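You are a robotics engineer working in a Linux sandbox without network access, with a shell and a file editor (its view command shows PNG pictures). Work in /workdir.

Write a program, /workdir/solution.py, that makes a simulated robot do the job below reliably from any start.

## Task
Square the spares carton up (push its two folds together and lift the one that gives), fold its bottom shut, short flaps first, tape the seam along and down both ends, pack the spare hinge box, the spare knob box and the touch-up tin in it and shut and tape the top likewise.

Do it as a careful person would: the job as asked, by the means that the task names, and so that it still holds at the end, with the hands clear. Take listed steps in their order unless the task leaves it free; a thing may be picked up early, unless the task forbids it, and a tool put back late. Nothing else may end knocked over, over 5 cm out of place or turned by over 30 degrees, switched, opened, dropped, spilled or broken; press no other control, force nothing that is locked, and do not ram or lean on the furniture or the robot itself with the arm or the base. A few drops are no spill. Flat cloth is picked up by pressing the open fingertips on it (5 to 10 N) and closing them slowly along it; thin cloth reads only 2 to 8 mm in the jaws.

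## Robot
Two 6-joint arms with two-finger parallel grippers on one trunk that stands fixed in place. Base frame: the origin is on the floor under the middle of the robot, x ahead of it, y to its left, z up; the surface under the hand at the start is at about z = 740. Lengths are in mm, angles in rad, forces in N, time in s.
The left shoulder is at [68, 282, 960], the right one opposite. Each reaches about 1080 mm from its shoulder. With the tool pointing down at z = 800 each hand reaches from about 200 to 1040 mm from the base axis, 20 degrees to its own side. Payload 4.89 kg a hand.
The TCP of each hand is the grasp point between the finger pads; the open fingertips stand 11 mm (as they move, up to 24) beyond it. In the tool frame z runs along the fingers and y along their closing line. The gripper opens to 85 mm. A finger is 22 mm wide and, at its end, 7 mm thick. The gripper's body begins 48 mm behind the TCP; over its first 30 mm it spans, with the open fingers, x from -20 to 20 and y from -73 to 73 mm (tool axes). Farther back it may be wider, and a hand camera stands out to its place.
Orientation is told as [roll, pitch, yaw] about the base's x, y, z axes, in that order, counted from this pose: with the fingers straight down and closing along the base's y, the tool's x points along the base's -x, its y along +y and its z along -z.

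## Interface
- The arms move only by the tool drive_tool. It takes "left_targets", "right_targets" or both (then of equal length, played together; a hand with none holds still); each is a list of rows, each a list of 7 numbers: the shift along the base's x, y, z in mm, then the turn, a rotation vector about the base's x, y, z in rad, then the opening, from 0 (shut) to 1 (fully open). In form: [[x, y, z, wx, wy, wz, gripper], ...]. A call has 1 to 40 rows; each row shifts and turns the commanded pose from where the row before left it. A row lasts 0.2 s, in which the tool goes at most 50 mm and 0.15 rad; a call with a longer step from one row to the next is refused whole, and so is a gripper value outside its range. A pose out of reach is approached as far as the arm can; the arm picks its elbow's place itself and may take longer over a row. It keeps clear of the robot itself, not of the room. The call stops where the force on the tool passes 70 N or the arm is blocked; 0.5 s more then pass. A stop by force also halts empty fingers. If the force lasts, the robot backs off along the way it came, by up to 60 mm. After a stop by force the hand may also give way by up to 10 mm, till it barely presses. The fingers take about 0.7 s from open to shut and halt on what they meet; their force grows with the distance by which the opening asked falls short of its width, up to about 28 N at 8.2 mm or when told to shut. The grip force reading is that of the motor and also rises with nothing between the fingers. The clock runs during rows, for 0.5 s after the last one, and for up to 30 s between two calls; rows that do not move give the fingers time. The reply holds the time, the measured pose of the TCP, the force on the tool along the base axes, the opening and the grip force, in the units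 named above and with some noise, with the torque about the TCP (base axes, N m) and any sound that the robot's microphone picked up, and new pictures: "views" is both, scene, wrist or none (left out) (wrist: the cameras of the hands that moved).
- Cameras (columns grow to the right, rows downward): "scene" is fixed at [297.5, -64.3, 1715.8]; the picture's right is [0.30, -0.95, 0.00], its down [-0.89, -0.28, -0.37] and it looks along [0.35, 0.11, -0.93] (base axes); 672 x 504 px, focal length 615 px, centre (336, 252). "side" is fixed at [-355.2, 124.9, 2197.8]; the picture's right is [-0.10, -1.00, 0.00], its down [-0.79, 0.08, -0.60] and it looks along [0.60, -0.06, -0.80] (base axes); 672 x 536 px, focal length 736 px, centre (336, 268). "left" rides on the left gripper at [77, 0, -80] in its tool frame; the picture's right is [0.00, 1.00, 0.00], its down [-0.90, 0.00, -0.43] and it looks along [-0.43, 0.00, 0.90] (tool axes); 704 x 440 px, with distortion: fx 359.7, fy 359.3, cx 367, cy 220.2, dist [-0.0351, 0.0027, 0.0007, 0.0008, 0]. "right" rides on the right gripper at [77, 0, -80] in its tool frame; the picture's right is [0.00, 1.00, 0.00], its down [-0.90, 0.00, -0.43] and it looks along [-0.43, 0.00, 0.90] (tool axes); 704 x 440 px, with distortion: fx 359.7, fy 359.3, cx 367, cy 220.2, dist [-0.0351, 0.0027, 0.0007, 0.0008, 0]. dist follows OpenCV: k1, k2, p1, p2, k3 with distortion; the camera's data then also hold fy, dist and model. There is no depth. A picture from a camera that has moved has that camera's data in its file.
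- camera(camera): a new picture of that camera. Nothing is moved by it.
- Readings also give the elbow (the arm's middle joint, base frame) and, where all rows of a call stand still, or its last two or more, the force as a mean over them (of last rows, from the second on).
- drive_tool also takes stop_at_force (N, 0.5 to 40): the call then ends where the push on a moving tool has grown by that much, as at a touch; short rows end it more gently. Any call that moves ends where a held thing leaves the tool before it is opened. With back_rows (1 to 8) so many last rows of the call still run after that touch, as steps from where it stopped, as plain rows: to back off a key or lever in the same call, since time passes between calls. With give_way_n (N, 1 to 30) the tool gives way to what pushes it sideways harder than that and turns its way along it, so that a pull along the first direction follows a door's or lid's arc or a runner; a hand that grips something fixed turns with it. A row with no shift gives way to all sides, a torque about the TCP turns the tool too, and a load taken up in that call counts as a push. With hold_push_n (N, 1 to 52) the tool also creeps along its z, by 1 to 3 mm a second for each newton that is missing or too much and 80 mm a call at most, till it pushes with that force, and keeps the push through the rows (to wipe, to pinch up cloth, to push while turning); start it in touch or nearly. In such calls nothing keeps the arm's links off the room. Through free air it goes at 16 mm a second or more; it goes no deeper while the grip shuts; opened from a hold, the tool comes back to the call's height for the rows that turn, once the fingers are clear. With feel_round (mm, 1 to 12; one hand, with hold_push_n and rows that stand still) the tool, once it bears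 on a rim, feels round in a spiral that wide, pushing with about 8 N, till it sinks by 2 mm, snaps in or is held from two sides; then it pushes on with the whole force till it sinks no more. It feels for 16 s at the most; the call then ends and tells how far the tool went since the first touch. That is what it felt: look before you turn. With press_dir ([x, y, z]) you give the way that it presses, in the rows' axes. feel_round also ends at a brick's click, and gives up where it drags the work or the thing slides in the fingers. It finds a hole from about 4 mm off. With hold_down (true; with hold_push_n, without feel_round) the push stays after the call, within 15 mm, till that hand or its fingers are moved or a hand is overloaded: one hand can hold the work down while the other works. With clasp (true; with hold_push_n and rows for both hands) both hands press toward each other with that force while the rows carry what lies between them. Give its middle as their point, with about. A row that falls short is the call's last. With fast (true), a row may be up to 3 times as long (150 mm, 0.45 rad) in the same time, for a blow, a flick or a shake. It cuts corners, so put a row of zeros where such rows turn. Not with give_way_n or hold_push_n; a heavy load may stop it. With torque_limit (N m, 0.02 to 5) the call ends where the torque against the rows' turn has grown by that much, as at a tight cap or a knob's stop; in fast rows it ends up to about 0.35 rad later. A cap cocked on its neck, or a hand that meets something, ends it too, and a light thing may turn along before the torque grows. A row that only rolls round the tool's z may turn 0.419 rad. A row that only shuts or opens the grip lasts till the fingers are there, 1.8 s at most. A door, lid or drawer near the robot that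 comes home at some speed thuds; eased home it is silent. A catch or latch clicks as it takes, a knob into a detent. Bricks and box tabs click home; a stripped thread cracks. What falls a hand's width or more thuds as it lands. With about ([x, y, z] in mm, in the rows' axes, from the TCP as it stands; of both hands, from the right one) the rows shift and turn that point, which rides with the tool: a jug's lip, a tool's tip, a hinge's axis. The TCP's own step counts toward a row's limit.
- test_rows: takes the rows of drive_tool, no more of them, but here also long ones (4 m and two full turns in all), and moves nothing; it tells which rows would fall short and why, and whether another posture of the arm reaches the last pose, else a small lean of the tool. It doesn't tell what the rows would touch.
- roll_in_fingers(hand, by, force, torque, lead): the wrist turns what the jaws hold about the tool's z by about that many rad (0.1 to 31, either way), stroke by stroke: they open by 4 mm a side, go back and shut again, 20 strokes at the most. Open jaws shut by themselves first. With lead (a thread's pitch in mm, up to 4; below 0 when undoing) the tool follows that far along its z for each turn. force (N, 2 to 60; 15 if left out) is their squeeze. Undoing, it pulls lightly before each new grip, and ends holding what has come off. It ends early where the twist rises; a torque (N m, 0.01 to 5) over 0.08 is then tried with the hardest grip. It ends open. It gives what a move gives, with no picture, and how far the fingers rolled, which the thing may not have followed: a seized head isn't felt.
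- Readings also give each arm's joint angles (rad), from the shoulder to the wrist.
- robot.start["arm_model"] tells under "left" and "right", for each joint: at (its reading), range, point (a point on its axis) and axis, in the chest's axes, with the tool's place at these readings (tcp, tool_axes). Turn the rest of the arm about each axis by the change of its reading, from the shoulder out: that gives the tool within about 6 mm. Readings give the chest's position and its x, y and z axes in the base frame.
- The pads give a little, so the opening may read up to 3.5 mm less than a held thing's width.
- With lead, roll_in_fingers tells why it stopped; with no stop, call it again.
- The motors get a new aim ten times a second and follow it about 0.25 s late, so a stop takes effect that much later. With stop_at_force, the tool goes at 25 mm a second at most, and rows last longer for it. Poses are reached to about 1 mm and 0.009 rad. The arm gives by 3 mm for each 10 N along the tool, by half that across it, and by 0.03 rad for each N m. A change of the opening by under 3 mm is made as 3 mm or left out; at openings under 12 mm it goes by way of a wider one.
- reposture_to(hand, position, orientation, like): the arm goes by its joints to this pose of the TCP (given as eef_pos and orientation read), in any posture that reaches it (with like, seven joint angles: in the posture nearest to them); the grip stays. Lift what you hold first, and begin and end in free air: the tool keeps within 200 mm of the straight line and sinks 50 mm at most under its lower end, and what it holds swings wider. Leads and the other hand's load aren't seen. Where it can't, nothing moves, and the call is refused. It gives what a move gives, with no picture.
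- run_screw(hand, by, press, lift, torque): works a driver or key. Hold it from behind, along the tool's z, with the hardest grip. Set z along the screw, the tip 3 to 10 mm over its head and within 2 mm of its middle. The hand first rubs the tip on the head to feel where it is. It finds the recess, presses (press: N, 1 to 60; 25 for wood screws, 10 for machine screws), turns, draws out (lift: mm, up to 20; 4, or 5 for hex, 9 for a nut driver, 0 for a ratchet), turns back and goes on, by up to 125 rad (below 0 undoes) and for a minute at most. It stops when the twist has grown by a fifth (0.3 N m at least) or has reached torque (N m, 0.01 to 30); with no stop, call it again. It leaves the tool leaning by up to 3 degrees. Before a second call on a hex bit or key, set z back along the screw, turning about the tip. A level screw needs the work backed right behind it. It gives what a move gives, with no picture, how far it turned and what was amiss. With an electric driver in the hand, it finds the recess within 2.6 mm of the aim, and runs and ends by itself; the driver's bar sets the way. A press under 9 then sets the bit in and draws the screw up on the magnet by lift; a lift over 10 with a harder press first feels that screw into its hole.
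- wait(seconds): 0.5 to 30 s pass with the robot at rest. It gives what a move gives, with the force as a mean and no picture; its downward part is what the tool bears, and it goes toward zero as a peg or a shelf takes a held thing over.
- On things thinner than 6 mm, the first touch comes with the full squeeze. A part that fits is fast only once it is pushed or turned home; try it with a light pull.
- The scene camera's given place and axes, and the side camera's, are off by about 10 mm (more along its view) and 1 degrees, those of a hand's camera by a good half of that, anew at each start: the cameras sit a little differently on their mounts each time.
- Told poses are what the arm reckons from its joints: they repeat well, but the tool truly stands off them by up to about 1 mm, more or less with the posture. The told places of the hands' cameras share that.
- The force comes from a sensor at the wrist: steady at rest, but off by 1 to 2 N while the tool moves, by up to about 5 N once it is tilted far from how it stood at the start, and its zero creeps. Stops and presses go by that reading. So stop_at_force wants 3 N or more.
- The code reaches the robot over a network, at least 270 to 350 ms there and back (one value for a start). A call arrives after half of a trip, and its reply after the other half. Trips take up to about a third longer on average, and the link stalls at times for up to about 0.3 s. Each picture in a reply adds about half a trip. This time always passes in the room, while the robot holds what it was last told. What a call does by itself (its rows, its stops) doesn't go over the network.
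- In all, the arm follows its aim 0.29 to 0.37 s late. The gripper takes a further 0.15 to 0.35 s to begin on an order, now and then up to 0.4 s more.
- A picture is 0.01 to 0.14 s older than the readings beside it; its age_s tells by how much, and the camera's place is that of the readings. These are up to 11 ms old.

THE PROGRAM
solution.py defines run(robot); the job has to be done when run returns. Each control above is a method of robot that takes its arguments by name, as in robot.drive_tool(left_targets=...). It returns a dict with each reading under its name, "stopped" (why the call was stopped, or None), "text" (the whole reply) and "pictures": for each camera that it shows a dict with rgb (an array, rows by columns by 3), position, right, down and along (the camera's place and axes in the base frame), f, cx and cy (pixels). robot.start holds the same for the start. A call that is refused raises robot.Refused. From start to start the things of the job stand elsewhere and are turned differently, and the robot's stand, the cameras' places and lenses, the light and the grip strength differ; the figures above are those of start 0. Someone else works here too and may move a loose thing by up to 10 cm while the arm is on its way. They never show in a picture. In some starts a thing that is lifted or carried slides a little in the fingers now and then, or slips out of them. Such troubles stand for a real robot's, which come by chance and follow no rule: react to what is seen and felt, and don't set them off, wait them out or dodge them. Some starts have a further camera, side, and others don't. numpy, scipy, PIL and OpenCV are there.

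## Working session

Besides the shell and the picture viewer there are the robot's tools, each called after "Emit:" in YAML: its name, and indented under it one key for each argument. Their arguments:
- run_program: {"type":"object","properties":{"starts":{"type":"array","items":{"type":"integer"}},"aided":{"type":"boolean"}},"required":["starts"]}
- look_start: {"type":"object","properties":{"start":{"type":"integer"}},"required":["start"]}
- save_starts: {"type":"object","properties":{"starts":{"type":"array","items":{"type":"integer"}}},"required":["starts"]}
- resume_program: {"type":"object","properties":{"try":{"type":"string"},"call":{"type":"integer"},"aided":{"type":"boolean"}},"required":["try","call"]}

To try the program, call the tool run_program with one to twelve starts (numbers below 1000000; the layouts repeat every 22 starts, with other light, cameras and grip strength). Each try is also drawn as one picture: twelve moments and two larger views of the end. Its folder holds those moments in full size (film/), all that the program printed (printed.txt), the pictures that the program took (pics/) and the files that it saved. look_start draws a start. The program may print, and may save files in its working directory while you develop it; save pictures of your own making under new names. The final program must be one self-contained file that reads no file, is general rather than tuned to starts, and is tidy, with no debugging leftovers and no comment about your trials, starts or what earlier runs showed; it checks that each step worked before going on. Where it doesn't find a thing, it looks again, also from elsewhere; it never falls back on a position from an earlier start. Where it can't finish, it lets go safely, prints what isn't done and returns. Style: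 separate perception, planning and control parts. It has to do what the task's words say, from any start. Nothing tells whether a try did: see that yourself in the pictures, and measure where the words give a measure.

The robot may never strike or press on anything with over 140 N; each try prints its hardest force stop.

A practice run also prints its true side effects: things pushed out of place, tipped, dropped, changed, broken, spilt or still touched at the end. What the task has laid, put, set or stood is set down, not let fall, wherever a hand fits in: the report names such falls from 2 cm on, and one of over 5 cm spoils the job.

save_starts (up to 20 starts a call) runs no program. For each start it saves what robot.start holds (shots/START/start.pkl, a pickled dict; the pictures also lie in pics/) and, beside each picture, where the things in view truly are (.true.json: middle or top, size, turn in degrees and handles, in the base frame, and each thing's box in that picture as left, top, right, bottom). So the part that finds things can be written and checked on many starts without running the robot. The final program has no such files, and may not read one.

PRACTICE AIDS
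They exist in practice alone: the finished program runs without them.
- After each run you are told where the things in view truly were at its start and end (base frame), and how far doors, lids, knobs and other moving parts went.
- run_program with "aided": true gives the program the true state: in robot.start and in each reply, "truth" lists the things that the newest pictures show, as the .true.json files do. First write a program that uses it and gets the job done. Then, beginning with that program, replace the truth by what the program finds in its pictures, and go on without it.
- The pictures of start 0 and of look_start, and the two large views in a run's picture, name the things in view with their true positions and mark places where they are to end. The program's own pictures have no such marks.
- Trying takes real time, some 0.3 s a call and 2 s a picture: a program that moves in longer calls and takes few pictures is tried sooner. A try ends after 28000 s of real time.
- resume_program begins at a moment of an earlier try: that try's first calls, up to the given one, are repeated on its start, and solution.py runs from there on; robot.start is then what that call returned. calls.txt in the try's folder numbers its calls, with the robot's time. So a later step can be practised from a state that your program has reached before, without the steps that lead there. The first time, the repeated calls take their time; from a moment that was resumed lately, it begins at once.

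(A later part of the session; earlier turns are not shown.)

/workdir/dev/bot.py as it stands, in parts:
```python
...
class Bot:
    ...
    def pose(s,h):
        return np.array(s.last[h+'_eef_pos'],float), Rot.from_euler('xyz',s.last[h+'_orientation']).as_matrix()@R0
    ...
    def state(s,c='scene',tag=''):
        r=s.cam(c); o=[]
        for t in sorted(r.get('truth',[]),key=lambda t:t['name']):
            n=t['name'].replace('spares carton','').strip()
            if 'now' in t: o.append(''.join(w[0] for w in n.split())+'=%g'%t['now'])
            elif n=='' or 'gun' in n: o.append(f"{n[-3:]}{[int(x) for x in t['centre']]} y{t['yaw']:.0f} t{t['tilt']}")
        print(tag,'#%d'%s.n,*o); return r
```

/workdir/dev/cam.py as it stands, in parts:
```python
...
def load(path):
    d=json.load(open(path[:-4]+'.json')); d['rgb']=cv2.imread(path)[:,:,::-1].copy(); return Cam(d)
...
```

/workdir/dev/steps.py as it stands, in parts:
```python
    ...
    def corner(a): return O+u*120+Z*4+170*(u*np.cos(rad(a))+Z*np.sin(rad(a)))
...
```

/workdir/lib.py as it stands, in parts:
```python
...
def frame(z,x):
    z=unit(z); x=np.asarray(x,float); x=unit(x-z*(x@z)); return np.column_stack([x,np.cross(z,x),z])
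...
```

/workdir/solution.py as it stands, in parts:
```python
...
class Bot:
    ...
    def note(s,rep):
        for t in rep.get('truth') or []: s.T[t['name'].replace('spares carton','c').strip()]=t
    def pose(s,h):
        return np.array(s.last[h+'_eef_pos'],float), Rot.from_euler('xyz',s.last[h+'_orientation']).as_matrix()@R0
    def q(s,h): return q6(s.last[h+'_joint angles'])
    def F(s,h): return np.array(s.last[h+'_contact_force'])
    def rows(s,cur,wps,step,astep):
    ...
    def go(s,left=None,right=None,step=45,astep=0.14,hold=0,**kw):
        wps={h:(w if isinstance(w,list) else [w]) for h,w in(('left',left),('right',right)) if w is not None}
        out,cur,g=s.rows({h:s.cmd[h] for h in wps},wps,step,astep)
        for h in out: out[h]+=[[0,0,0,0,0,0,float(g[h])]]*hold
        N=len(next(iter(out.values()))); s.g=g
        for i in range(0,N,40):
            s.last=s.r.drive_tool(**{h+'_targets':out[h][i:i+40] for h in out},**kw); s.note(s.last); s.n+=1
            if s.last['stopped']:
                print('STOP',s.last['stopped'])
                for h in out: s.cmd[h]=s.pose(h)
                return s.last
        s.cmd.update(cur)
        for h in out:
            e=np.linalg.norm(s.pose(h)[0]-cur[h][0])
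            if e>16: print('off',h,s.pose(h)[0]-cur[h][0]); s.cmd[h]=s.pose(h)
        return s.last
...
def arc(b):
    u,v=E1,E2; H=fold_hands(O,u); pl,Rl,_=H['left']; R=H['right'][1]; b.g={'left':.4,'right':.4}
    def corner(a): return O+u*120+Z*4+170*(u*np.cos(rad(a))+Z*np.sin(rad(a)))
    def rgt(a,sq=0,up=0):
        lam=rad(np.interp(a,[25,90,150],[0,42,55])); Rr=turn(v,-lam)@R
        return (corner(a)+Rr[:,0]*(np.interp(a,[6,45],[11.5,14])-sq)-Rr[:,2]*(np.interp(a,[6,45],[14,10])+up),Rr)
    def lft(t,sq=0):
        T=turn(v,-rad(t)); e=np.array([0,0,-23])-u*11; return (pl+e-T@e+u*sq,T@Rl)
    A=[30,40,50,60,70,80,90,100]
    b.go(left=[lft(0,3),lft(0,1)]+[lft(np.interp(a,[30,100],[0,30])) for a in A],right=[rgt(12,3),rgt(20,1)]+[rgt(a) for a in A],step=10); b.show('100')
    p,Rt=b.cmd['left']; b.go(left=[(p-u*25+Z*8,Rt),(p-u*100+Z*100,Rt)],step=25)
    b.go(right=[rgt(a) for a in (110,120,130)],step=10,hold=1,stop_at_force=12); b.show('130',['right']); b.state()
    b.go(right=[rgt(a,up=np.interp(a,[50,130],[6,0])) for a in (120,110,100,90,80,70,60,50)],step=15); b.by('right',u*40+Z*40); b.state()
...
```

```bash
mkdir -p /workdir/src; cd /workdir
cat > src/a_geometry.py <<'EOF'
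"""Square a flat carton up, shut and tape its bottom, pack three things, shut and tape its top.

The file has five parts: geometry, perception, planning, control and the job itself.
Lengths are in mm, forces in N, and angles in rad unless a name or comment says degrees.
"""
import math
from typing import NamedTuple, Optional

import cv2
import numpy as np
from scipy.optimize import least_squares
from scipy.spatial.transform import Rotation

# ======================================================================================
# Geometry
# ======================================================================================

X, Y, Z = np.eye(3)
HANDS = ("left", "right")
TABLE_Z = 740.0
TOOL_DOWN = np.diag([-1.0, 1.0, -1.0])  # the tool's axes at orientation [0, 0, 0]
rad, deg = math.radians, math.degrees

# The carton, measured between its creases.
LENGTH, WIDTH, BOARD = 240.0, 170.0, 3.5
SHORT_CREASE, LONG_CREASE = 47.0, 51.0  # from the middle of the walls
FLAP = 85.0
HALF_OPEN = LONG_CREASE + FLAP  # from the middle of the walls to the edge of an open flap
HALF_SHUT = LONG_CREASE + BOARD  # ... to the outside of a shut one
HALF_WIDE = WIDTH / 2 + BOARD

# The tape gun in its own frame: x from the handle to the nose, z up as it lies on its side.
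GUN_HEIGHT = 29.0  # of the frame's origin over the table
ROLLER, ROLLER_RADIUS = np.array([141.5, -50.5, 0.0]), 12.0
ROLL, ROLL_RADIUS = np.array([33.0, 7.5, 0.0]), 55.0
HANDLE, HANDLE_WIDTH = np.array([-56.0, -16.5, 0.0]), 23.3


class Item(NamedTuple):
    """One of the things to pack."""
    name: str
    length: float
    width: float
    height: float
    is_round: bool = False


HINGE_BOX = Item("spare hinge box", 100.0, 54.0, 40.0)
KNOB_BOX = Item("spare knob box", 85.0, 52.0, 40.0)
TIN = Item("touch-up tin", 52.0, 52.0, 42.0, True)
ITEMS = (HINGE_BOX, KNOB_BOX, TIN)


class Trouble(Exception):
    """A step did not work."""


def unit(v):
    v = np.asarray(v, float)
    return v / np.linalg.norm(v)


def turn(axis, angle):
    return Rotation.from_rotvec(unit(axis) * angle).as_matrix()


def turn_between(R_from, R_to):
    """The rotation vector that takes one orientation to another."""
    return Rotation.from_matrix(R_to @ R_from.T).as_rotvec()


def axes(z, x):
    """The orientation with this z axis, and its x axis as near to the given one as can be."""
    z = unit(z)
    x = unit(x - z * (x @ z))
    return np.column_stack([x, np.cross(z, x), z])


def wrap(angle, period=2 * math.pi):
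    return (angle + period / 2) % period - period / 2


class Pose(NamedTuple):
    """A tool's place and axes, and the opening of its fingers (None: as it is)."""
    p: np.ndarray
    R: np.ndarray
    g: Optional[float] = None

    def moved(self, shift):
        return self._replace(p=self.p + shift)

    def backed(self, distance):
        return self.moved(-self.R[:, 2] * distance)

    def opened(self, g):
        return self._replace(g=g)


class Site:
    """A frame on the table top. e1 points along its yaw, e2 to the left of that."""

    def __init__(self, origin, yaw):
        self.origin = np.array([origin[0], origin[1], TABLE_Z])
        self.yaw = float(yaw)
        self.e1 = np.array([math.cos(yaw), math.sin(yaw), 0.0])
        self.e2 = np.cross(Z, self.e1)
        self.R = np.column_stack([self.e1, self.e2, Z])

    def at(self, a, b, z=0.0):
        return self.origin + self.e1 * a + self.e2 * b + Z * z

    def world(self, points):
        return self.origin + np.asarray(points, float) @ self.R.T

    def local(self, points):
        return (np.asarray(points, float) - self.origin) @ self.R

    def shifted(self, a, b, yaw=0.0):
        return Site(self.at(a, b), self.yaw + yaw)

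    def towards(self, other, share):
        return Site(self.origin + (other.origin - self.origin) * share,
                    self.yaw + wrap(other.yaw - self.yaw) * share)

    def distance(self, other):
        return float(np.linalg.norm(self.origin - other.origin))


EOF
cat > src/c_planning.py <<'EOF'
# ======================================================================================
# Planning: kinematics and clearance
# ======================================================================================

JOINT_RANGE = np.array([[-2.967, 2.967], [-1.658, 1.955], [0.035, 2.862],
                        [-1.152, 4.765], [0.05, 2.967], [-3.054, 3.054]])
RIGHT_BASE = np.array([60.0, -420.0, 960.0])  # the left arm is the right one's mirror image
MIRROR = np.diag([1.0, -1.0, 1.0])
UPPER_ARM, FOREARM, WRIST_LINK, TOOL_LENGTH = 425.0, 392.0, 100.0, 242.0
SIDE_STEPS = (138.0, -131.0, 127.0)  # sideways offsets at the shoulder, elbow and wrist
FLANGE = np.array([[-1.0, 0, 0], [0, 0, 1], [0, 1, 0]])


def _about_x(a):
    c, s = math.cos(a), math.sin(a)
    return np.array([[1, 0, 0], [0, c, -s], [0, s, c]])


def _about_y(a):
    c, s = math.cos(a), math.sin(a)
    return np.array([[c, 0, s], [0, 1, 0], [-s, 0, c]])


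def _about_z(a):
    c, s = math.cos(a), math.sin(a)
    return np.array([[c, -s, 0], [s, c, 0], [0, 0, 1]])


def arm_points(hand, q):
    """The corners of the arm's chain from its base to the TCP, and the tool's axes."""
    plane = _about_z(q[0])
    upper = plane @ _about_y(q[1])
    fore = upper @ _about_y(q[2])
    wrist = fore @ _about_y(-q[3])
    R = wrist @ _about_x(-q[4]) @ _about_y(q[5]) @ FLANGE
    side = plane[:, 1]
    points = np.cumsum([RIGHT_BASE, side * SIDE_STEPS[0], upper[:, 2] * UPPER_ARM, side * SIDE_STEPS[1],
                        fore[:, 2] * FOREARM, side * SIDE_STEPS[2], wrist[:, 0] * WRIST_LINK,
                        R[:, 2] * TOOL_LENGTH], axis=0)
    return (points @ MIRROR, MIRROR @ R @ MIRROR) if hand == "left" else (points, R)


def joints_for(hand, pose):
    """The six joint angles that reach a pose with the elbow up, or None."""
    p, R = (MIRROR @ pose.p, MIRROR @ pose.R @ MIRROR) if hand == "left" else pose[:2]
    wrist = p - R[:, 2] * TOOL_LENGTH - RIGHT_BASE
    radius, side = math.hypot(wrist[0], wrist[1]), sum(SIDE_STEPS)
    if radius <= side:
        return None
    q0 = math.atan2(wrist[1], wrist[0]) - math.asin(side / radius)
    wrist, M = _about_z(-q0) @ wrist, _about_z(-q0) @ R @ FLANGE.T
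    q4 = math.acos(np.clip(M[1, 1], -1, 1))
    pitch, q5 = math.atan2(-M[0, 1], -M[2, 1]), math.atan2(-M[1, 0], M[1, 2])
    x, z = wrist[0] - WRIST_LINK * math.cos(pitch), wrist[2] + WRIST_LINK * math.sin(pitch)
    bend = (x * x + z * z - UPPER_ARM ** 2 - FOREARM ** 2) / (2 * UPPER_ARM * FOREARM)
    if abs(bend) > 1:
        return None
    q2 = math.acos(bend)
    q1 = math.atan2(x, z) - math.atan2(FOREARM * math.sin(q2), UPPER_ARM + FOREARM * bend)
    middle = JOINT_RANGE[3].mean()
    return np.array([q0, q1, q2, middle + wrap(q1 + q2 - pitch - middle), q4, q5])


def joint_margin(q):
    """How far the nearest joint is from the end of its range."""
    if q is None:
        return -1.0
    return float(min((q - JOINT_RANGE[:, 0]).min(), (JOINT_RANGE[:, 1] - q).min()))


def reaches(hand, *poses, margin=0.15):
    return all(joint_margin(joints_for(hand, pose)) >= margin for pose in poses)


def balls(a, b, radius, count):
    """A row of spheres (x, y, z, radius) from one point to another."""
    return np.column_stack([np.linspace(a, b, count), np.full(count, float(radius))])


def hand_balls(g):
    """Spheres round the gripper and its camera, in the tool's frame."""
    finger, link = 42.5 * g + 4, 32 + 20 * g
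    return np.vstack([balls((0, 0, -255), (0, 0, -105), 45, 5),
                      balls((0, -link, -58), (0, link, -58), 23, 4),
                      balls((45, 0, -88), (80, 0, -88), 27, 2),
                      balls((0, finger, -25), (0, finger, 4), 12, 3),
                      balls((0, -finger, -25), (0, -finger, 4), 12, 3)])


def arm_balls(hand, q, g, load=None):
    """Spheres round an arm from its upper arm on; a load's spheres are given in the tool's frame."""
    points, R = arm_points(hand, q)
    tool = hand_balls(g) if load is None else np.vstack([hand_balls(g), load])
    tool[:, :3] = points[-1] + tool[:, :3] @ R.T
    return np.vstack([balls(points[1], points[2], 58, 9), balls(points[2], points[3], 60, 3),
                      balls(points[3], points[4], 44, 10), balls(points[4], points[5], 49, 4),
                      balls(points[5], points[6], 48, 3), tool])


TRUNK = np.vstack([balls((0, 0, 900), (20, 0, 1450), 50, 10), balls((60, -80, 1480), (60, 80, 1480), 75, 4),
                   balls((60, -330, 850), (60, 330, 850), 55, 12)])


class Block(NamedTuple):
    """A box to keep clear of."""
    middle: np.ndarray
    R: np.ndarray
    half: np.ndarray

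    @staticmethod
    def on(site, low, high):
        low, high = np.array(low, float), np.array(high, float)
        return Block(site.world((low + high) / 2), site.R, (high - low) / 2)

    def gap(self, spheres):
        d = np.abs((spheres[:, :3] - self.middle) @ self.R) - self.half
        outside = np.linalg.norm(np.maximum(d, 0), axis=1) + np.minimum(d.max(axis=1), 0)
        return float((outside - spheres[:, 3]).min())


def balls_gap(a, b):
    return float((np.linalg.norm(a[:, None, :3] - b[None, :, :3], axis=2) - a[:, None, 3] - b[None, :, 3]).min())


def furniture(table):
    """The leaflet, the rack behind it and the cabinet, placed from the table's near corner."""
    slope = math.atan2(96, 265)
    leaflet = Block(table.at(440, 340 + 48 + 20, 132 - 7), table.R @ _about_x(-slope), np.array([260, 21, 141]))
    return [leaflet, Block.on(table, (180, 420, 0), (700, 600, 230)),
            Block.on(table, (-20, 850, 0), (900, 1300, 260)),
            Block.on(table, (-800, 415, -740), (-110, 1300, 160))]


def clearance(joints, openings, blocks, loads=None):
    """The smallest gap from the arms to each other, the trunk and the blocks.

    A joint near the end of its range counts as a small gap, too.
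    """
    gaps, arms = [], []
    for hand, q in joints.items():
        gaps.append(150 * joint_margin(q))
        if q is not None:
            arms.append(arm_balls(hand, q, openings[hand], (loads or {}).get(hand)))
            gaps += [block.gap(arms[-1]) for block in blocks] + [balls_gap(arms[-1][9:], TRUNK)]
    if len(arms) == 2:
        gaps.append(balls_gap(*arms))
    return min(gaps)


def pose_clearance(poses, blocks, loads=None):
    return clearance({hand: joints_for(hand, pose) for hand, pose in poses.items()},
                     {hand: 1.0 if pose.g is None else pose.g for hand, pose in poses.items()}, blocks, loads)


def rest_pose(hand):
    """Out of the way, high at the robot's side."""
    side = 1 if hand == "left" else -1
    return Pose(np.array([430.0, side * 520.0, 1170.0]), TOOL_DOWN)


def plan_travel(start, goal, openings, blocks, loads):
    """Poses for both hands that lead through free air, by the joints, to the goal poses.

    start holds both hands' poses, goal those of the hands that are to move.
    """
    def raised(poses, height):
        lifted = {hand: poses[hand].moved(Z * height) for hand in goal}
        return {hand: pose if reaches(hand, pose) else poses[hand] for hand, pose in lifted.items()}

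    rest = {hand: rest_pose(hand) for hand in goal}
    options = [[], [raised(goal, 80)], [raised(start, 80)], [raised(start, 80), raised(goal, 80)],
               [raised(start, 180), raised(goal, 180)], [rest], [raised(start, 100), rest, raised(goal, 100)]]
    options += [[{hand: rest[hand]}, {other: goal[other]}] for hand in goal for other in goal if other != hand]
    options += [[{other: goal[other]}] for other in goal if len(goal) == 2]

    def sweep(vias):
        now, states = {hand: joints_for(hand, start[hand]) for hand in HANDS}, []
        for via in [*vias, goal]:
            then = {**now, **{hand: joints_for(hand, pose) for hand, pose in via.items()}}
            if any(q is None for q in [*now.values(), *then.values()]):
                return []
            count = 1 + int(max(np.abs(then[hand] - now[hand]).max() for hand in HANDS) / 0.12)
            states += [{hand: now[hand] + (then[hand] - now[hand]) * k / count for hand in HANDS}
                       for k in range(1, count + 1)]
            now = then
        return states

    ends = min(clearance({hand: joints_for(hand, poses[hand]) for hand in HANDS}, openings, blocks, loads)
               for poses in (start, {**start, **goal}))
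    best_gap, best = -5.0 + min(ends, 0.0), None
    for vias in options:
        states = sweep(vias)
        gap = min((clearance(state, openings, blocks, loads) for state in states), default=-math.inf)
        if gap > best_gap:
            best_gap, best = gap, states
        if best_gap >= min(25.0, ends - 2.0):
            break
    if best is None:
        raise Trouble("no free way for the arms")
    path = [{hand: arm_points(hand, state[hand]) for hand in goal} for state in best[:-1]]
    return [{hand: Pose(points[-1], R, goal[hand].g) for hand, (points, R) in step.items()} for step in path] + [goal]


# ======================================================================================
# Planning: where the hands go in each step
# ======================================================================================

ENDS = (("left", -1.0), ("right", 1.0))  # which hand works at which end of the carton
SIDES = (("left", 1.0), ("right", -1.0))  # ... and at which of its long sides


def tip_length(g):
    """How far the fingertips stand beyond the TCP at an opening."""
    return float(np.interp(g, [0.2, 0.4, 0.6, 0.8, 1.0], [24, 23, 21, 17, 11]))


def tips_on(point, normal, R, g):
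    """The pose in which the fingertips' leading edge touches a surface at this point."""
    edge = 11 * np.clip(-6 * (normal @ R[:, 0]), -1, 1)
    return Pose(point - R[:, 2] * tip_length(g) - R[:, 0] * edge, R, g)


def leaning(out, lean):
    """Fingers down, with the wrist leaning outward and the camera on the outer side."""
    return axes(-Z * math.cos(lean) - out * math.sin(lean), out)


def fold_poses(flat, gap=0.0, height=0.0, right_lean=rad(1)):
    """The fingers' flanks beside the two folds of the flat carton."""
    reach = {"left": LENGTH / 2, "right": LENGTH / 2 + WIDTH - 10 * math.tan(right_lean - rad(1))}
    poses = {}
    for hand, sign in ENDS:
        R = leaning(flat.e1 * sign, right_lean if hand == "right" else rad(1))
        tip = flat.at(sign * (reach[hand] + gap), 0, 2 + height + 11 * max(0.0, -R[2, 0] + 2 * 0))
        poses[hand] = Pose(tip - R[:, 2] * 23 + R[:, 0] * 11, R, 0.4)
    return poses


def opening_poses(site, angle, squeeze=0.0, ease=0.0):
    """The right hand behind the rising fold and the left at the other, with the end walls at this many degrees."""
    flat = fold_poses(site)
    fold = site.at(LENGTH / 2 + WIDTH * math.cos(rad(angle)), 0, 4 + WIDTH * math.sin(rad(angle)))
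    R = turn(site.e2, -rad(np.interp(angle, [25, 90, 150], [0, 42, 55]))) @ flat["right"].R
    aside, overlap = np.interp(angle, [6, 45], [11.5, 14]), np.interp(angle, [6, 45], [14, 10])
    right = Pose(fold + R[:, 0] * (aside - squeeze) - R[:, 2] * (overlap + ease), R, 0.4)
    tilt = turn(site.e2, -rad(np.interp(angle, [30, 100], [0, 30])))
    heel = -Z * 23 - site.e1 * 11
    left = Pose(flat["left"].p + heel - tilt @ heel + site.e1 * squeeze, tilt @ flat["left"].R, 0.4)
    return {"left": left, "right": right}


CLASP_LEAN = rad(32)
CLASP_SWING = (rad(52), rad(-38))  # where a quarter turn of the hands begins and ends
CARRY_SWING = rad(18)


def clasp_poses(site, height, swing, gaps=(0.0, 0.0), back=0.0):
    """Both hands' fingertips on the middles of the end walls; swing leans them toward the robot."""
    up, poses = turn(site.e1, swing) @ Z, {}
    for (hand, sign), gap in zip(ENDS, gaps):
        out = site.e1 * sign
        R = axes(-up * math.cos(CLASP_LEAN) - out * math.sin(CLASP_LEAN), out)
        poses[hand] = tips_on(site.at(sign * (LENGTH / 2 + BOARD + gap), 0, height), out, R, 0.8).backed(back)
    return poses


def flap_tips(crease, out, angle, radius, lean, g, gap=0.0):
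    """Fingertips on the outside of a flap that is bent inward by this many degrees from upright."""
    along = Z * math.cos(rad(angle)) - out * math.sin(rad(angle))
    normal = out * math.cos(rad(angle)) + Z * math.sin(rad(angle))
    return tips_on(crease + along * radius + normal * (BOARD + gap), normal, leaning(out, lean), g)


def short_flap_poses(site, middle, angle, gap=0.0):
    """Both hands on the short flaps; middle is the height of the middle of the walls."""
    lean = rad(np.interp(angle, [120, 170], [25, 0]))
    return {hand: flap_tips(site.at(sign * LENGTH / 2, 0, middle + SHORT_CREASE), site.e1 * sign,
                            angle, 55, lean, 0.6, gap) for hand, sign in ENDS}


def long_flap_poses(site, middle, angle, gap=0.0):
    return {hand: flap_tips(site.at(0, sign * WIDTH / 2, middle + LONG_CREASE), site.e2 * sign,
                            angle, 58, rad(25), 1.0, gap) for hand, sign in SIDES}


def short_hold_pose(site, middle, gap=0.0):
    """The right hand's open fingers, one on each short flap, clear of the far long flap."""
    return tips_on(site.at(0, -48, middle + SHORT_CREASE + BOARD + gap), Z, leaning(-site.e2, rad(12)), 1.0)


def seam_hold_pose(site, middle, gap=0.0):
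    """The left hand's fingers, one on each long flap, near the left end."""
    return tips_on(site.at(-70, 0, middle + HALF_SHUT + gap), Z, leaning(-site.e1, rad(45)), 0.8)


def side_hold_pose(site, middle, gap=0.0):
    """The left hand's fingers on the far long flap, out of the tape gun's way."""
    out = site.e2 * math.cos(rad(35)) - site.e1 * math.sin(rad(35))
    return tips_on(site.at(0, 68, middle + HALF_SHUT + gap), Z, leaning(out, rad(38)), 0.15)


GUN_SLANT = rad(48)  # the hand leans back over the handle, which then rests against the palm
GUN_IN_TOOL = axes(-Z * math.cos(GUN_SLANT) + X * math.sin(GUN_SLANT), X).T
GUN_BALLS = np.vstack([balls((-140, -16.5, 0), (-30, -16.5, 0), 18, 5), balls(ROLL, ROLL, 58, 1),
                       balls((60, -30, -15), (135, -40, -15), 18, 4)])
GUN_LOAD = np.column_stack([(GUN_BALLS[:, :3] - HANDLE) @ GUN_IN_TOOL.T, GUN_BALLS[:, 3]])
TILT_FIRST, TILT_LAST = 65.0, -10.0  # degrees, at the end wall where the tape begins and where it ends
TAPE_LEG = 66.0


def gun_grasp_pose(gun):
    return Pose(gun.world(HANDLE + Z * GUN_HEIGHT), gun.R @ GUN_IN_TOOL.T)


def taping_pose(site, along, height, tilt):
    """The right hand's pose with the gun upright over the seam and its roller's middle at this place."""
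    slope = rad(50 + tilt)
    nose = site.e1 * math.cos(slope) - Z * math.sin(slope)
    back = site.e1 * math.sin(slope) + Z * math.cos(slope)
    gun = np.column_stack([nose, back, np.cross(nose, back)])
    return Pose(site.at(along, 0, height) + gun @ (HANDLE - ROLLER), gun @ GUN_IN_TOOL.T, 0.0)


def item_grasp_pose(place, item, height=0.0):
    """From above across the item's width; place.e1 runs along its length, on the camera's side."""
    return Pose(place.at(0, 0, item.height - 13 + height), axes(-Z, place.e1))


def _turning_gaps(site, blocks):
    first, last = CLASP_SWING
    yield pose_clearance(fold_poses(site, 12), blocks)
    yield pose_clearance(clasp_poses(site, HALF_WIDE, first, (15, 85), 30), blocks)
    for height, swing in ((HALF_OPEN, first), (HALF_OPEN, last), (HALF_SHUT, last), (HALF_OPEN, CARRY_SWING)):
        yield pose_clearance(clasp_poses(site, height, swing, (15, 15), 50), blocks)
        yield pose_clearance(clasp_poses(site, height, swing), blocks)


def _taping_gaps(site, blocks):
    loads, wall = {"right": GUN_LOAD}, LENGTH / 2 + BOARD + ROLLER_RADIUS
    for middle in (HALF_OPEN, HALF_SHUT):
        top = middle + HALF_SHUT
        for along, height in ((-wall, top + 12), (-wall, top - TAPE_LEG)):
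            yield 15 + pose_clearance({"left": side_hold_pose(site, middle),
                                       "right": taping_pose(site, along, height, TILT_LAST)}, blocks, loads)
        yield pose_clearance({"left": seam_hold_pose(site, middle),
                              "right": taping_pose(site, wall + 25, top - TAPE_LEG, TILT_FIRST)}, blocks, loads)
        yield pose_clearance(clasp_poses(site, middle, CARRY_SWING, (15, 15), 50), blocks)
        yield pose_clearance(short_flap_poses(site, middle, 0, 15), blocks)
        yield pose_clearance(long_flap_poses(site, middle, 0, 15), blocks)


def choose_site(table, gaps, yaws):
    """The place near the table's front edge that leaves the arms the most room in the given poses."""
    blocks, best_gap, best = furniture(table), -math.inf, None
    for along in range(160, 480, 20):
        for yaw in yaws:
            site, least = table.shifted(along, 140, rad(yaw)), math.inf
            for gap in gaps(site, blocks):
                least = min(least, gap)
                if least <= best_gap:
                    break
            else:
                best_gap, best = least, site
    if best_gap < 0:
        raise Trouble("no room to work on the table")
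    best.gap = best_gap
    return best


def choose_sites(table):
    """Where the carton is squared and turned over, and where it is folded, packed and taped."""
    return choose_site(table, _turning_gaps, (-20, -27, -34)), choose_site(table, _taping_gaps, (0, 4, 8, -4))


EOF
cat > /tmp/t6.py <<'EOF'
for f in 'a_geometry c_planning'.split(): exec(open(f'/workdir/src/{f}.py').read())
import pickle,time
LAY=pickle.load(open('/tmp/lay.pkl','rb'))
for k,(cn,c,T) in LAY.items():
    table=Site(cn,rad(-45)); t0=time.time(); a,b=choose_sites(table)
    print(k,np.round(cn),*[f'| s={table.local(x.origin)[0]:.0f} x={x.origin[0]:.0f} yaw={deg(x.yaw):.0f} gap={x.gap:.0f}' for x in (a,b)],round(time.time()-t0,1))
EOF
python3 /tmp/t6.py
```

```text
0 [248. 104.] | s=320 x=574 yaw=-65 gap=44 | s=400 x=630 yaw=-37 gap=22 0.7
1 [202.  -7.] | s=280 x=499 yaw=-72 gap=27 | s=380 x=569 yaw=-37 gap=22 0.6
2 [280.  -0.] | s=260 x=562 yaw=-72 gap=55 | s=300 x=591 yaw=-37 gap=22 0.7
3 [284. -81.] | s=240 x=552 yaw=-79 gap=44 | s=240 x=552 yaw=-37 gap=22 0.6
4 [285. -79.] | s=240 x=553 yaw=-79 gap=44 | s=240 x=553 yaw=-37 gap=22 0.7
5 [308. -42.] | s=220 x=563 yaw=-79 gap=50 | s=360 x=662 yaw=-37 gap=22 0.6
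6 [320.  38.] | s=260 x=603 yaw=-72 gap=57 | s=180 x=546 yaw=-37 gap=25 0.7
7 [280.  62.] | s=300 x=591 yaw=-65 gap=57 | s=320 x=605 yaw=-37 gap=22 0.7
8 [317.  27.] | s=260 x=600 yaw=-72 gap=59 | s=160 x=529 yaw=-41 gap=27 0.7
9 [311. -44.] | s=220 x=566 yaw=-79 gap=52 | s=360 x=665 yaw=-37 gap=22 0.6
10 [285.  -1.] | s=260 x=568 yaw=-72 gap=55 | s=380 x=652 yaw=-37 gap=22 0.7
12 [390.  35.] | s=220 x=645 yaw=-79 gap=64 | s=160 x=603 yaw=-37 gap=40 0.5
13 [299.  29.] | s=260 x=582 yaw=-72 gap=53 | s=180 x=525 yaw=-41 gap=23 0.7
14 [313.  33.] | s=260 x=596 yaw=-72 gap=56 | s=180 x=539 yaw=-41 gap=23 0.7
15 [347. -12.] | s=220 x=602 yaw=-79 gap=63 | s=160 x=559 yaw=-41 gap=33 0.6
16 [342. -87.] | s=220 x=596 yaw=-79 gap=56 | s=180 x=568 yaw=-37 gap=32 0.5
17 [348.   5.] | s=220 x=602 yaw=-79 gap=59 | s=160 x=560 yaw=-41 gap=33 0.6
18 [370.  -6.] | s=220 x=624 yaw=-79 gap=64 | s=160 x=582 yaw=-37 gap=45 0.5
19 [373.  -4.] | s=220 x=628 yaw=-79 gap=64 | s=160 x=585 yaw=-37 gap=45 0.6
20 [269. -13.] | s=260 x=552 yaw=-72 gap=53 | s=300 x=580 yaw=-37 gap=22 0.6
21 [313.  24.] | s=260 x=596 yaw=-72 gap=59 | s=160 x=525 yaw=-41 gap=30 0.7
```

```bash
cd /workdir; python3 - <<'EOF'
s=open('src/c_planning.py').read()
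s=s.replace("2 + height + 11 * max(0.0, -R[2, 0] + 2 * 0))","2 + height)")
s=s.replace("42.5 * g + 4, 32 + 20 * g","42.5 * g + 4, 39 + 11 * g")
s=s.replace("    best.gap = best_gap\n","")
s=s.replace('''def item_grasp_pose(place, item, height=0.0):
    """From above across the item's width; place.e1 runs along its length, on the camera's side."""
    return Pose(place.at(0, 0, item.height - 13 + height), axes(-Z, place.e1))
''','''def item_grasp_pose(place, item, height=0.0):
    """From above across the item's width; place.e1 runs along its length, on the camera's side."""
    return Pose(place.at(0, 0, item.height - 13 + height), axes(-Z, place.e1))


def packing_place(site, item):
    """Where an item lies in the carton, turned so that the hand and its camera fit between the walls."""
    a, b, yaw = {HINGE_BOX: (-44, -27, 90), KNOB_BOX: (44, -31, 90), TIN: (4, 43, -90)}[item]
    return site.shifted(a, b, rad(yaw))


def parking_place(table, index):
    """A free place on the strip of table to the left of the leaflet."""
    return table.shifted(90, 680 - 90 * index, math.pi)
''')
open('src/c_planning.py','w').write(s)
EOF
cat > src/d_control.py <<'EOF'
# ======================================================================================
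# Control: moving the arms
# ======================================================================================

class Slipped(Trouble):
    """A held thing left the fingers."""


class Arms:
    """Drives the hands through absolute poses and keeps the newest readings."""

    def __init__(self, robot):
        self.robot, self.reply = robot, robot.start
        self.aim = {hand: self.pose(hand) for hand in HANDS}
        self.blocks = []  # what travel keeps clear of
        self.loads = {}  # hand -> spheres round what it holds
        self.heard = ""

    def pose(self, hand):
        R = Rotation.from_euler("xyz", self.reply[hand + "_orientation"]).as_matrix() @ TOOL_DOWN
        return Pose(np.array(self.reply[hand + "_eef_pos"], float), R, min(1.0, max(0.0, self.width(hand) / 85)))

    def width(self, hand):
        return float(self.reply[hand + "_width"])

    def force(self, hand):
        return np.array(self.reply[hand + "_contact_force"], float)

    def forget_aims(self, hands=HANDS):
        for hand in hands:
            self.aim[hand] = self.pose(hand).opened(self.aim[hand].g)

    def _steps(self, path, step, twist):
        """The path cut into steps that are short enough for one row each."""
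        now, steps = {hand: self.aim[hand] for hand in path[0]}, []
        for poses in path:
            shifts = {hand: pose.p - now[hand].p for hand, pose in poses.items()}
            turns = {hand: turn_between(now[hand].R, pose.R) for hand, pose in poses.items()}
            count = max(1, *(math.ceil(np.linalg.norm(v) / step) for v in shifts.values()),
                        *(math.ceil(np.linalg.norm(v) / twist) for v in turns.values()))
            for k in range(1, count + 1):
                steps.append({hand: Pose(now[hand].p + shifts[hand] * k / count,
                                         Rotation.from_rotvec(turns[hand] * k / count).as_matrix() @ now[hand].R,
                                         now[hand].g if pose.g is None else pose.g) for hand, pose in poses.items()})
            now = steps[-1]
        return steps

    def _drive(self, steps, options):
        targets = {}
        for hand in steps[0]:
            poses = [self.aim[hand]] + [poses[hand] for poses in steps]
            targets[hand + "_targets"] = [
                [round(float(v), 6) for v in (*(b.p - a.p), *turn_between(a.R, b.R), b.g)]
                for a, b in zip(poses, poses[1:])]
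        self.reply = self.robot.drive_tool(**targets, **options)
        self.heard += str(self.reply.get("heard") or "")
        self.aim.update(steps[-1])
        return self.reply["stopped"]

    def move(self, path, step=45.0, twist=0.14, settle=0, touch=None):
        """Goes in straight lines through one or more sets of poses {hand: pose}.

        settle adds rows at rest, over which the force is averaged. With touch, the move ends
        where the push has grown by that much; the result tells whether it did.
        """
        steps = self._steps(path if isinstance(path, list) else [path], step, twist)
        steps += [steps[-1]] * settle
        options = {} if touch is None else {"stop_at_force": touch}
        while steps:
            stopped = self._drive(steps[:40], options)
            if not stopped:
                steps = steps[40:]
                continue
            self.forget_aims()
            if "as much as was asked" in stopped:
                return True
            if "left the tool" not in stopped:
                raise Trouble(stopped)
            if self.loads:
                raise Slipped("a held thing left the fingers")
            reached = np.argmin([sum(np.linalg.norm(pose.p - self.aim[hand].p) for hand, pose in poses.items())
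                                 for poses in steps[:40]])
            steps = self._steps(steps[reached:], step, twist)
        for hand in HANDS:
            if np.linalg.norm(self.pose(hand).p - self.aim[hand].p) > 25:
                self.forget_aims([hand])
                raise Trouble(f"the {hand} hand fell short")
        return False

    def shift(self, hand, by, **how):
        return self.move({hand: self.aim[hand].moved(by)}, **how)

    def grip(self, hand, g):
        self.move({hand: self.aim[hand].opened(g)}, settle=1)

    def travel(self, goal, also=()):
        """Goes through free air to the poses, round the known blocks and those in also."""
        openings = {hand: max(self.aim[hand].g, goal.get(hand, self.aim[hand]).g or 0.0) for hand in HANDS}
        path = plan_travel(self.aim, goal, openings, [*self.blocks, *also], self.loads)
        self.move(path, step=30.0 if self.loads else 45.0, settle=2)
        self.forget_aims(goal)

    def rest(self, *hands, also=()):
        self.travel({hand: rest_pose(hand) for hand in hands or HANDS}, also)

    def press_down(self, hand, pose, most):
        """Makes up for the arm's give until the hand stands as low as the pose, or pushes with this force."""
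        free = self.force(hand)
        self.move({hand: pose}, step=8, settle=2)
        for _ in range(4):
            above, push = self.pose(hand).p[2] - pose.p[2], self.force(hand)[2] - free[2]
            if above < 0.7 or push > most:
                break
            self.shift(hand, -Z * min(above, 4.0), settle=2)
        return self.force(hand)[2] - free[2]


# ======================================================================================
# Control: the carton
# ======================================================================================

def carton_block(site, height, margin=0.0):
    half = np.array([LENGTH / 2 + BOARD + margin, HALF_WIDE + margin, 0])
    return Block.on(site, -half, half + Z * height)


def raised(poses, height):
    return {hand: pose.moved(Z * height) for hand, pose in poses.items()}


def pinch_force(arms, site, free):
    """How hard the hands push toward each other along the carton."""
    return np.mean([sign * (arms.force(hand) - free[hand]) @ site.e1 for hand, sign in ENDS])


def slide_flat(arms, flat, site):
    """Takes the flat carton between the hands by its two folds and slides it to the site."""
    leans = [rad(lean) for lean in range(1, -32, -4)
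             if reaches("right", *(fold_poses(flat, 14, height, rad(lean))["right"] for height in (0, 50)), margin=0.3)]
    if not leans:
        raise Trouble("the carton's far fold is out of reach")
    arms.travel(fold_poses(flat, 14, 50, leans[0]))
    if arms.move(fold_poses(flat, 14, 0, leans[0]), step=10, touch=6):
        arms.move(raised(arms.aim, 60))
        raise Trouble("a hand came down on something beside the carton")
    arms.move(fold_poses(flat, -1, 0, leans[0]), step=4, settle=1)
    arms.move([fold_poses(flat.towards(site, k / 8), -1, 0, leans[0]) for k in range(1, 9)], step=15)
    if leans[0] < 0:
        arms.move([fold_poses(site, 6, 0, leans[0]), fold_poses(site, 6)], step=4)
    arms.move(fold_poses(site, 3), settle=3)


def square_up(arms, site):
    """Pushes the folds together and lifts the one that gives, past square so that it stays near it."""
    free = {hand: arms.force(hand) for hand in HANDS}
    squeeze = 1.0
    arms.move(fold_poses(site, -squeeze), step=2, settle=2)
    for lift in range(2, 16, 2):
        if pinch_force(arms, site, free) < 24:
            squeeze += 1.2
        poses = fold_poses(site, -squeeze)
        arms.move({"left": poses["left"], "right": poses["right"].moved(Z * lift)}, step=1, settle=2)
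        trace("squeeze", arms)
    if pinch_force(arms, site, free) < 6:
        arms.move([fold_poses(site, 10, 14), fold_poses(site, 10, 90)], step=15)
        raise Trouble("the folds were not between the hands")
    arms.move([opening_poses(site, 12, 3), opening_poses(site, 20, 1)]
              + [opening_poses(site, angle) for angle in range(30, 101, 10)], step=10)
    trace("100", arms, True)
    left = arms.aim["left"]
    arms.move([{"left": left.moved(-site.e1 * 25 + Z * 8)}, {"left": left.moved(-site.e1 * 100 + Z * 100)}], step=25)
    arms.move([{"right": opening_poses(site, angle)["right"]} for angle in (110, 120, 130)], step=10, touch=12)
    trace("130", arms, True)
    arms.move([{"right": opening_poses(site, angle, ease=np.interp(angle, [50, 130], [6, 0]))["right"]}
               for angle in range(120, 49, -10)], step=15)
    arms.shift("right", site.e1 * 40 + Z * 60)


def clasp(arms, site, height, swing, gaps=(15.0, 15.0)):
    """Clasps the carton by its end walls; returns how far the hands are told to go into them."""
    arms.travel(clasp_poses(site, height, swing, gaps, 70), [carton_block(site, height * 2 - 60)])
    arms.move(clasp_poses(site, height, swing, gaps), step=25, settle=3)
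    free = {hand: arms.force(hand) for hand in HANDS}
    arms.move(clasp_poses(site, height, swing, (6, 6)), step=10)
    for depth in np.arange(2.0, 8.0):
        arms.move(clasp_poses(site, height, swing, (-depth, -depth)), step=3, settle=2)
        if pinch_force(arms, site, free) > 8:
            trace("clasp %g" % depth, arms)
            return depth
    arms.move([clasp_poses(site, height, swing, gaps), clasp_poses(site, height, swing, gaps, 70)], step=15)
    raise Trouble("the carton was not between the hands")


def set_carton_down(arms, site, height, swing, depth):
    arms.move(clasp_poses(site, height + 6, swing, (-depth, -depth)), step=10, settle=2)
    trace("over", arms)
    landed = arms.move(clasp_poses(site, height - 8, swing, (-depth, -depth)), step=2, touch=3)
    height = arms.pose("left").p[2] - clasp_poses(site, 0, swing)["left"].p[2]
    trace("down %s %.1f" % (landed, height), arms)
    arms.move(clasp_poses(site, height, swing, (15, 15)), step=4)
    arms.move(clasp_poses(site, height, swing, (15, 15), 70), step=25)
    if not landed:
        raise Trouble("the carton did not meet the table where it should")


def quarter_turn(arms, start, site, height_before, height_after, gaps=(15.0, 15.0)):
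    """Rolls the carton away from the robot onto its next face, and sets it down at the site."""
    first, last = CLASP_SWING
    depth = clasp(arms, start, height_before, first, gaps)
    path = []
    for angle in np.linspace(0, math.pi / 2, 10):
        clear = height_before * math.cos(angle) + max(height_after, HALF_WIDE) * math.sin(angle) + 14
        clear = max(clear, height_before * math.cos(angle) + HALF_OPEN * math.sin(angle) + 14) if height_before == HALF_WIDE and height_after == HALF_OPEN else clear
        path.append(clasp_poses(start.towards(site, angle / (math.pi / 2)), clear, first - angle, (-depth, -depth)))
    arms.move(path, step=18, twist=0.09)
    set_carton_down(arms, site, height_after, last, depth)


def carry_carton(arms, start, site, height):
    """Moves the standing carton to another site, just clear of the table."""
    depth = clasp(arms, start, height, CARRY_SWING)
    arms.move([clasp_poses(start.towards(site, k / 6), height + 8, CARRY_SWING, (-depth, -depth)) for k in range(7)],
              step=15, twist=0.07)
    set_carton_down(arms, site, height, CARRY_SWING, depth)


def fold_flaps(arms, site, middle, overbend):
    """Folds the short flaps and then the long ones, and leaves the left hand holding the seam shut."""
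    standing = carton_block(site, middle + HALF_OPEN)
    arms.travel(raised(short_flap_poses(site, middle, 0, 14), 70), [standing])
    arms.move(short_flap_poses(site, middle, 0, 14), step=25)
    arms.move([short_flap_poses(site, middle, angle) for angle in np.linspace(0, overbend, 11)], step=12, settle=2)
    trace("short", arms, True)
    arms.move([short_flap_poses(site, middle, angle, 3) for angle in np.linspace(overbend, 50, 6)], step=15)
    arms.move(raised(arms.aim, 80))
    trace("short off", arms, True)

    far = long_flap_poses(site, middle, 0, 14)["left"]
    arms.travel({"left": far.moved(Z * 70), "right": short_hold_pose(site, middle, 110)}, [standing])
    arms.move({"left": far, "right": short_hold_pose(site, middle, 45)}, step=25, settle=2)
    push = arms.press_down("right", short_hold_pose(site, middle, -2), 14)
    trace("short held %.1f" % push, arms, True)
    arms.move([{"left": long_flap_poses(site, middle, angle)["left"]} for angle in range(0, 91, 10)], step=8, settle=2)
    trace("far", arms, True)
    near = long_flap_poses(site, middle, 0, 14)["right"]
    arms.move([{"right": short_hold_pose(site, middle, 115)}, {"right": near.moved(Z * 60)}, {"right": near}], step=25)
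    arms.move([{"right": long_flap_poses(site, middle, angle)["right"]} for angle in range(0, 91, 10)], step=8, settle=2)
    trace("near", arms, True)
    arms.move([long_flap_poses(site, middle, angle, 2) for angle in (75, 60, 45, 30)], step=15)
    arms.move(raised(arms.aim, 60))
    trace("long off", arms, True)


# ======================================================================================
# Control: the things to pack
# ======================================================================================

def pick_item(arms, item, place):
    grasp = item_grasp_pose(place, item)
    arms.travel({"left": grasp.moved(Z * 70).opened(1.0)})
    arms.move({"left": grasp}, step=20)
    arms.grip("left", (item.width - 5) / 85)
    trace("grip", arms)
    if abs(arms.width("left") - item.width + 1) > 3:
        raise Trouble(f"the {item.name} is not between the fingers")
    arms.loads["left"] = balls((-item.length / 2 + 26, 0, 5), (item.length / 2 - 26, 0, 5), 32, 3)
    arms.shift("left", Z * 70, step=25)


def put_item(arms, item, place, floor, hover, also=()):
    grasp = item_grasp_pose(place, item, floor)
    arms.travel({"left": grasp.moved(Z * hover)}, also)
    arms.move({"left": grasp.moved(Z * 10)}, step=15, settle=2)
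    trace("over", arms)
    landed = arms.move({"left": grasp.moved(-Z * 5)}, step=2, touch=3)
    trace("put %s" % landed, arms)
    del arms.loads["left"]
    arms.grip("left", (item.width + 9) / 85)
    arms.move({"left": grasp.moved(Z * hover)}, step=25)


# ======================================================================================
# Control: the tape gun
# ======================================================================================

def pick_gun(arms, gun):
    grasp = gun_grasp_pose(gun)
    arms.travel({"right": grasp.backed(70).opened(0.6)})
    arms.move({"right": grasp}, step=15)
    arms.grip("right", 0.0)
    trace("gun", arms)
    if abs(arms.width("right") - HANDLE_WIDTH) > 3:
        raise Trouble("the tape gun's handle is not between the fingers")
    arms.loads["right"] = GUN_LOAD
    arms.shift("right", Z * 90, step=20)


def put_gun(arms, gun, also):
    grasp = gun_grasp_pose(gun)
    arms.travel({"right": grasp.moved(Z * 90)}, also)
    arms.move({"right": grasp.moved(Z * 12)}, step=15, settle=2)
    arms.move({"right": grasp.moved(-Z * 4)}, step=2, touch=4)
    trace("gun down", arms)
    del arms.loads["right"]
    arms.grip("right", 0.6)
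    arms.move({"right": grasp.backed(70)}, step=20)


def tape_seam(arms, site, middle):
    """Lays one strip from the right end wall over the seam and down the left one, and cuts it."""
    top, end, push = middle + HALF_SHUT, LENGTH / 2 + BOARD, 4.5
    block = carton_block(site, top + 60)
    free = {}
    for tilt in (TILT_LAST, TILT_FIRST):
        arms.travel({"right": taping_pose(site, end + 40, top + 110, tilt)}, [block])
        arms.move({"right": arms.aim["right"]}, settle=3)
        free[tilt] = arms.force("right")
    arms.move({"right": taping_pose(site, end + 40, top - TAPE_LEG, TILT_FIRST)}, step=25)
    arms.travel({"left": seam_hold_pose(site, middle, 85)}, [block])
    held = arms.press_down("left", seam_hold_pose(site, middle), 18)
    trace("seam held %.1f" % held, arms, True)

    def roll(points, tilt, settle=2):
        arms.move([{"right": taping_pose(site, along, height, tilt)} for along, height in points], step=4, settle=settle)

    def amend(normal, tilt):
        felt = (arms.force("right") - free[tilt]) @ normal
        print("   felt %.1f" % felt, arms.reply.get("heard"))
        return float(np.clip((felt - push) * 0.7, -2.5, 2.5))

    along, low = end + ROLLER_RADIUS + 6, top - TAPE_LEG
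    roll([(along, low)], TILT_FIRST)
    for _ in range(12):
        change = amend(site.e1, TILT_FIRST)
        if abs(change) < 0.8:
            break
        along += change
        roll([(along, low)], TILT_FIRST)
    trace("wall %.1f" % along, arms, True)
    for height in np.linspace(low, top - 6, 4)[1:]:
        roll([(along, height)], TILT_FIRST)
        along += amend(site.e1, TILT_FIRST)
    bend, height = ROLLER_RADIUS - push, top + ROLLER_RADIUS - push
    roll([(along - bend + bend * math.cos(a), height - bend + bend * math.sin(a)) for a in np.linspace(0, math.pi / 2, 5)]
         + [(along - 16, height)], TILT_FIRST)
    for place in (105, 85, 60):
        height += amend(Z, TILT_FIRST)
        roll([(place, height)], TILT_FIRST)
    trace("top %.1f" % height, arms, True)
    arms.shift("left", Z * 30, step=10)
    arms.move({"left": side_hold_pose(site, middle, 30)}, step=20, twist=0.1, settle=2)
    trace("left up", arms, True)
    free_left = arms.force("left")
    arms.move({"left": side_hold_pose(site, middle)}, step=8, settle=2)
    for _ in range(8):
        if arms.force("left")[2] - free_left[2] > 12:
            break
        arms.shift("left", -Z * 2, settle=2)
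    trace("side held", arms, True)
    arms.move([{"right": taping_pose(site, 60 - 60 * k / 10, height, TILT_FIRST + (TILT_LAST - TILT_FIRST) * k / 10)}
               for k in range(1, 11)], twist=0.06, settle=2)
    for place in (-30, -70, -112):
        height += amend(Z, TILT_LAST)
        roll([(place, height)], TILT_LAST)
    along = -(end + bend)
    roll([(along + bend - bend * math.sin(a), height - bend + bend * math.cos(a)) for a in np.linspace(0, math.pi / 2, 5)]
         + [(along, height - 16)], TILT_LAST)
    trace("edge", arms, True)
    for height in np.linspace(top - 12, low, 5)[1:]:
        along -= amend(-site.e1, TILT_LAST)
        roll([(along, height)], TILT_LAST)
    trace("leg %.1f" % along, arms, True)
    arms.heard = ""
    for tilt in np.arange(TILT_LAST + 8, 25, 4):
        arms.move({"right": taping_pose(site, along, low, tilt)}, twist=0.04, settle=1)
        if "snap" in arms.heard:
            break
    trace("cut %g %s" % (tilt, arms.heard), arms, True)
    arms.move([{"right": taping_pose(site, along - 25, low + 5, tilt)}, {"right": taping_pose(site, along - 25, top + 40, tilt)}], step=15)
    arms.move({"left": side_hold_pose(site, middle, 30).backed(60)}, step=15)


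EOF
cat > src/x_dev.py <<'EOF'
np.set_printoptions(precision=1,suppress=True,linewidth=200)
TRUTH={}; NCALL=[0]
def note(rep):
    for t in rep.get('truth') or []: TRUTH[t['name']]=t
    return rep.get('truth') or []
SITE=[None]
def state(arms,cam='scene'):
    o=[]; seen={}
    for c in ([cam] if cam!='scene' else ['side','scene']):
        try: r=arms.robot.camera(camera=c)
        except Exception: continue
        for t in note(r): seen[t['name']]=t
        if 'spares carton' in seen: break
    for t in sorted(seen.values(),key=lambda t:t['name']):
        n=t['name'].replace('spares carton','').strip()
        if 'now' in t:
            k=''.join(w[0] for w in n.split())
            if k not in('bw','rw') and abs(t['now'])>1.5: o.append(k+'=%.0f'%t['now'])
        elif n=='':
            s=SITE[0]; o.append(f"c{s.local(t['centre']) if s else t['centre']} y{t['yaw']-(deg(s.yaw) if s else 0):.0f} t{t['tilt']}")
    return ' '.join(o)
def trace(tag,arms,truth=False):
    L=arms.reply; s=SITE[0]
    f=lambda h:(arms.force(h)@s.R if s else arms.force(h))
    print(tag,'t%.0f'%L['time_s'],*[f"|{h[0]} F{f(h)} e{(arms.pose(h).p-arms.aim[h].p)@(s.R if s else np.eye(3))} w{arms.width(h):.0f}" for h in HANDS], state(arms) if truth else '')
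def true_site(name):
    t=TRUTH[name]; return Site(t['centre'],rad(t['yaw']))
def setup(robot,corner=(250,91)):
    arms=Arms(robot); note(robot.start); table=Site(corner,rad(-45)); arms.blocks=furniture(table)+[Block.on(table,(0,0,-30),(1500,1500,25))]
    a,b=choose_sites(table); return arms,table,a,b
EOF
cat > b.sh <<'EOF'
#!/bin/bash
cd /workdir; cat src/a_geometry.py src/c_planning.py src/d_control.py "$@" > solution.py; python3 -m py_compile solution.py
EOF
chmod +x b.sh
cat > dev/f1.py <<'EOF'
def run(robot):
    arms,table,A,B=setup(robot); print(A.origin,deg(A.yaw),B.origin,deg(B.yaw))
    for i,item in enumerate((KNOB_BOX,TIN,HINGE_BOX)):
        p=true_site(item.name)
        if item.is_round: p=Site(p.origin,table.yaw+math.pi)
        if p.e1@X>0: p=p.shifted(0,0,math.pi)
        pick_item(arms,item,p); put_item(arms,item,parking_place(table,i),0,70)
    SITE[0]=A
    slide_flat(arms,true_site('spares carton'),A); trace('slid',arms,True)
    square_up(arms,A); trace('sq',arms,True)
    quarter_turn(arms,A,A,HALF_WIDE,HALF_OPEN,(20,85)); trace('stood',arms,True)
    SITE[0]=B
    carry_carton(arms,A,B,HALF_OPEN); trace('carried',arms,True)
    fold_flaps(arms,B,HALF_OPEN,125)
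EOF
./b.sh src/x_dev.py dev/f1.py
```

```text
(no output)
```

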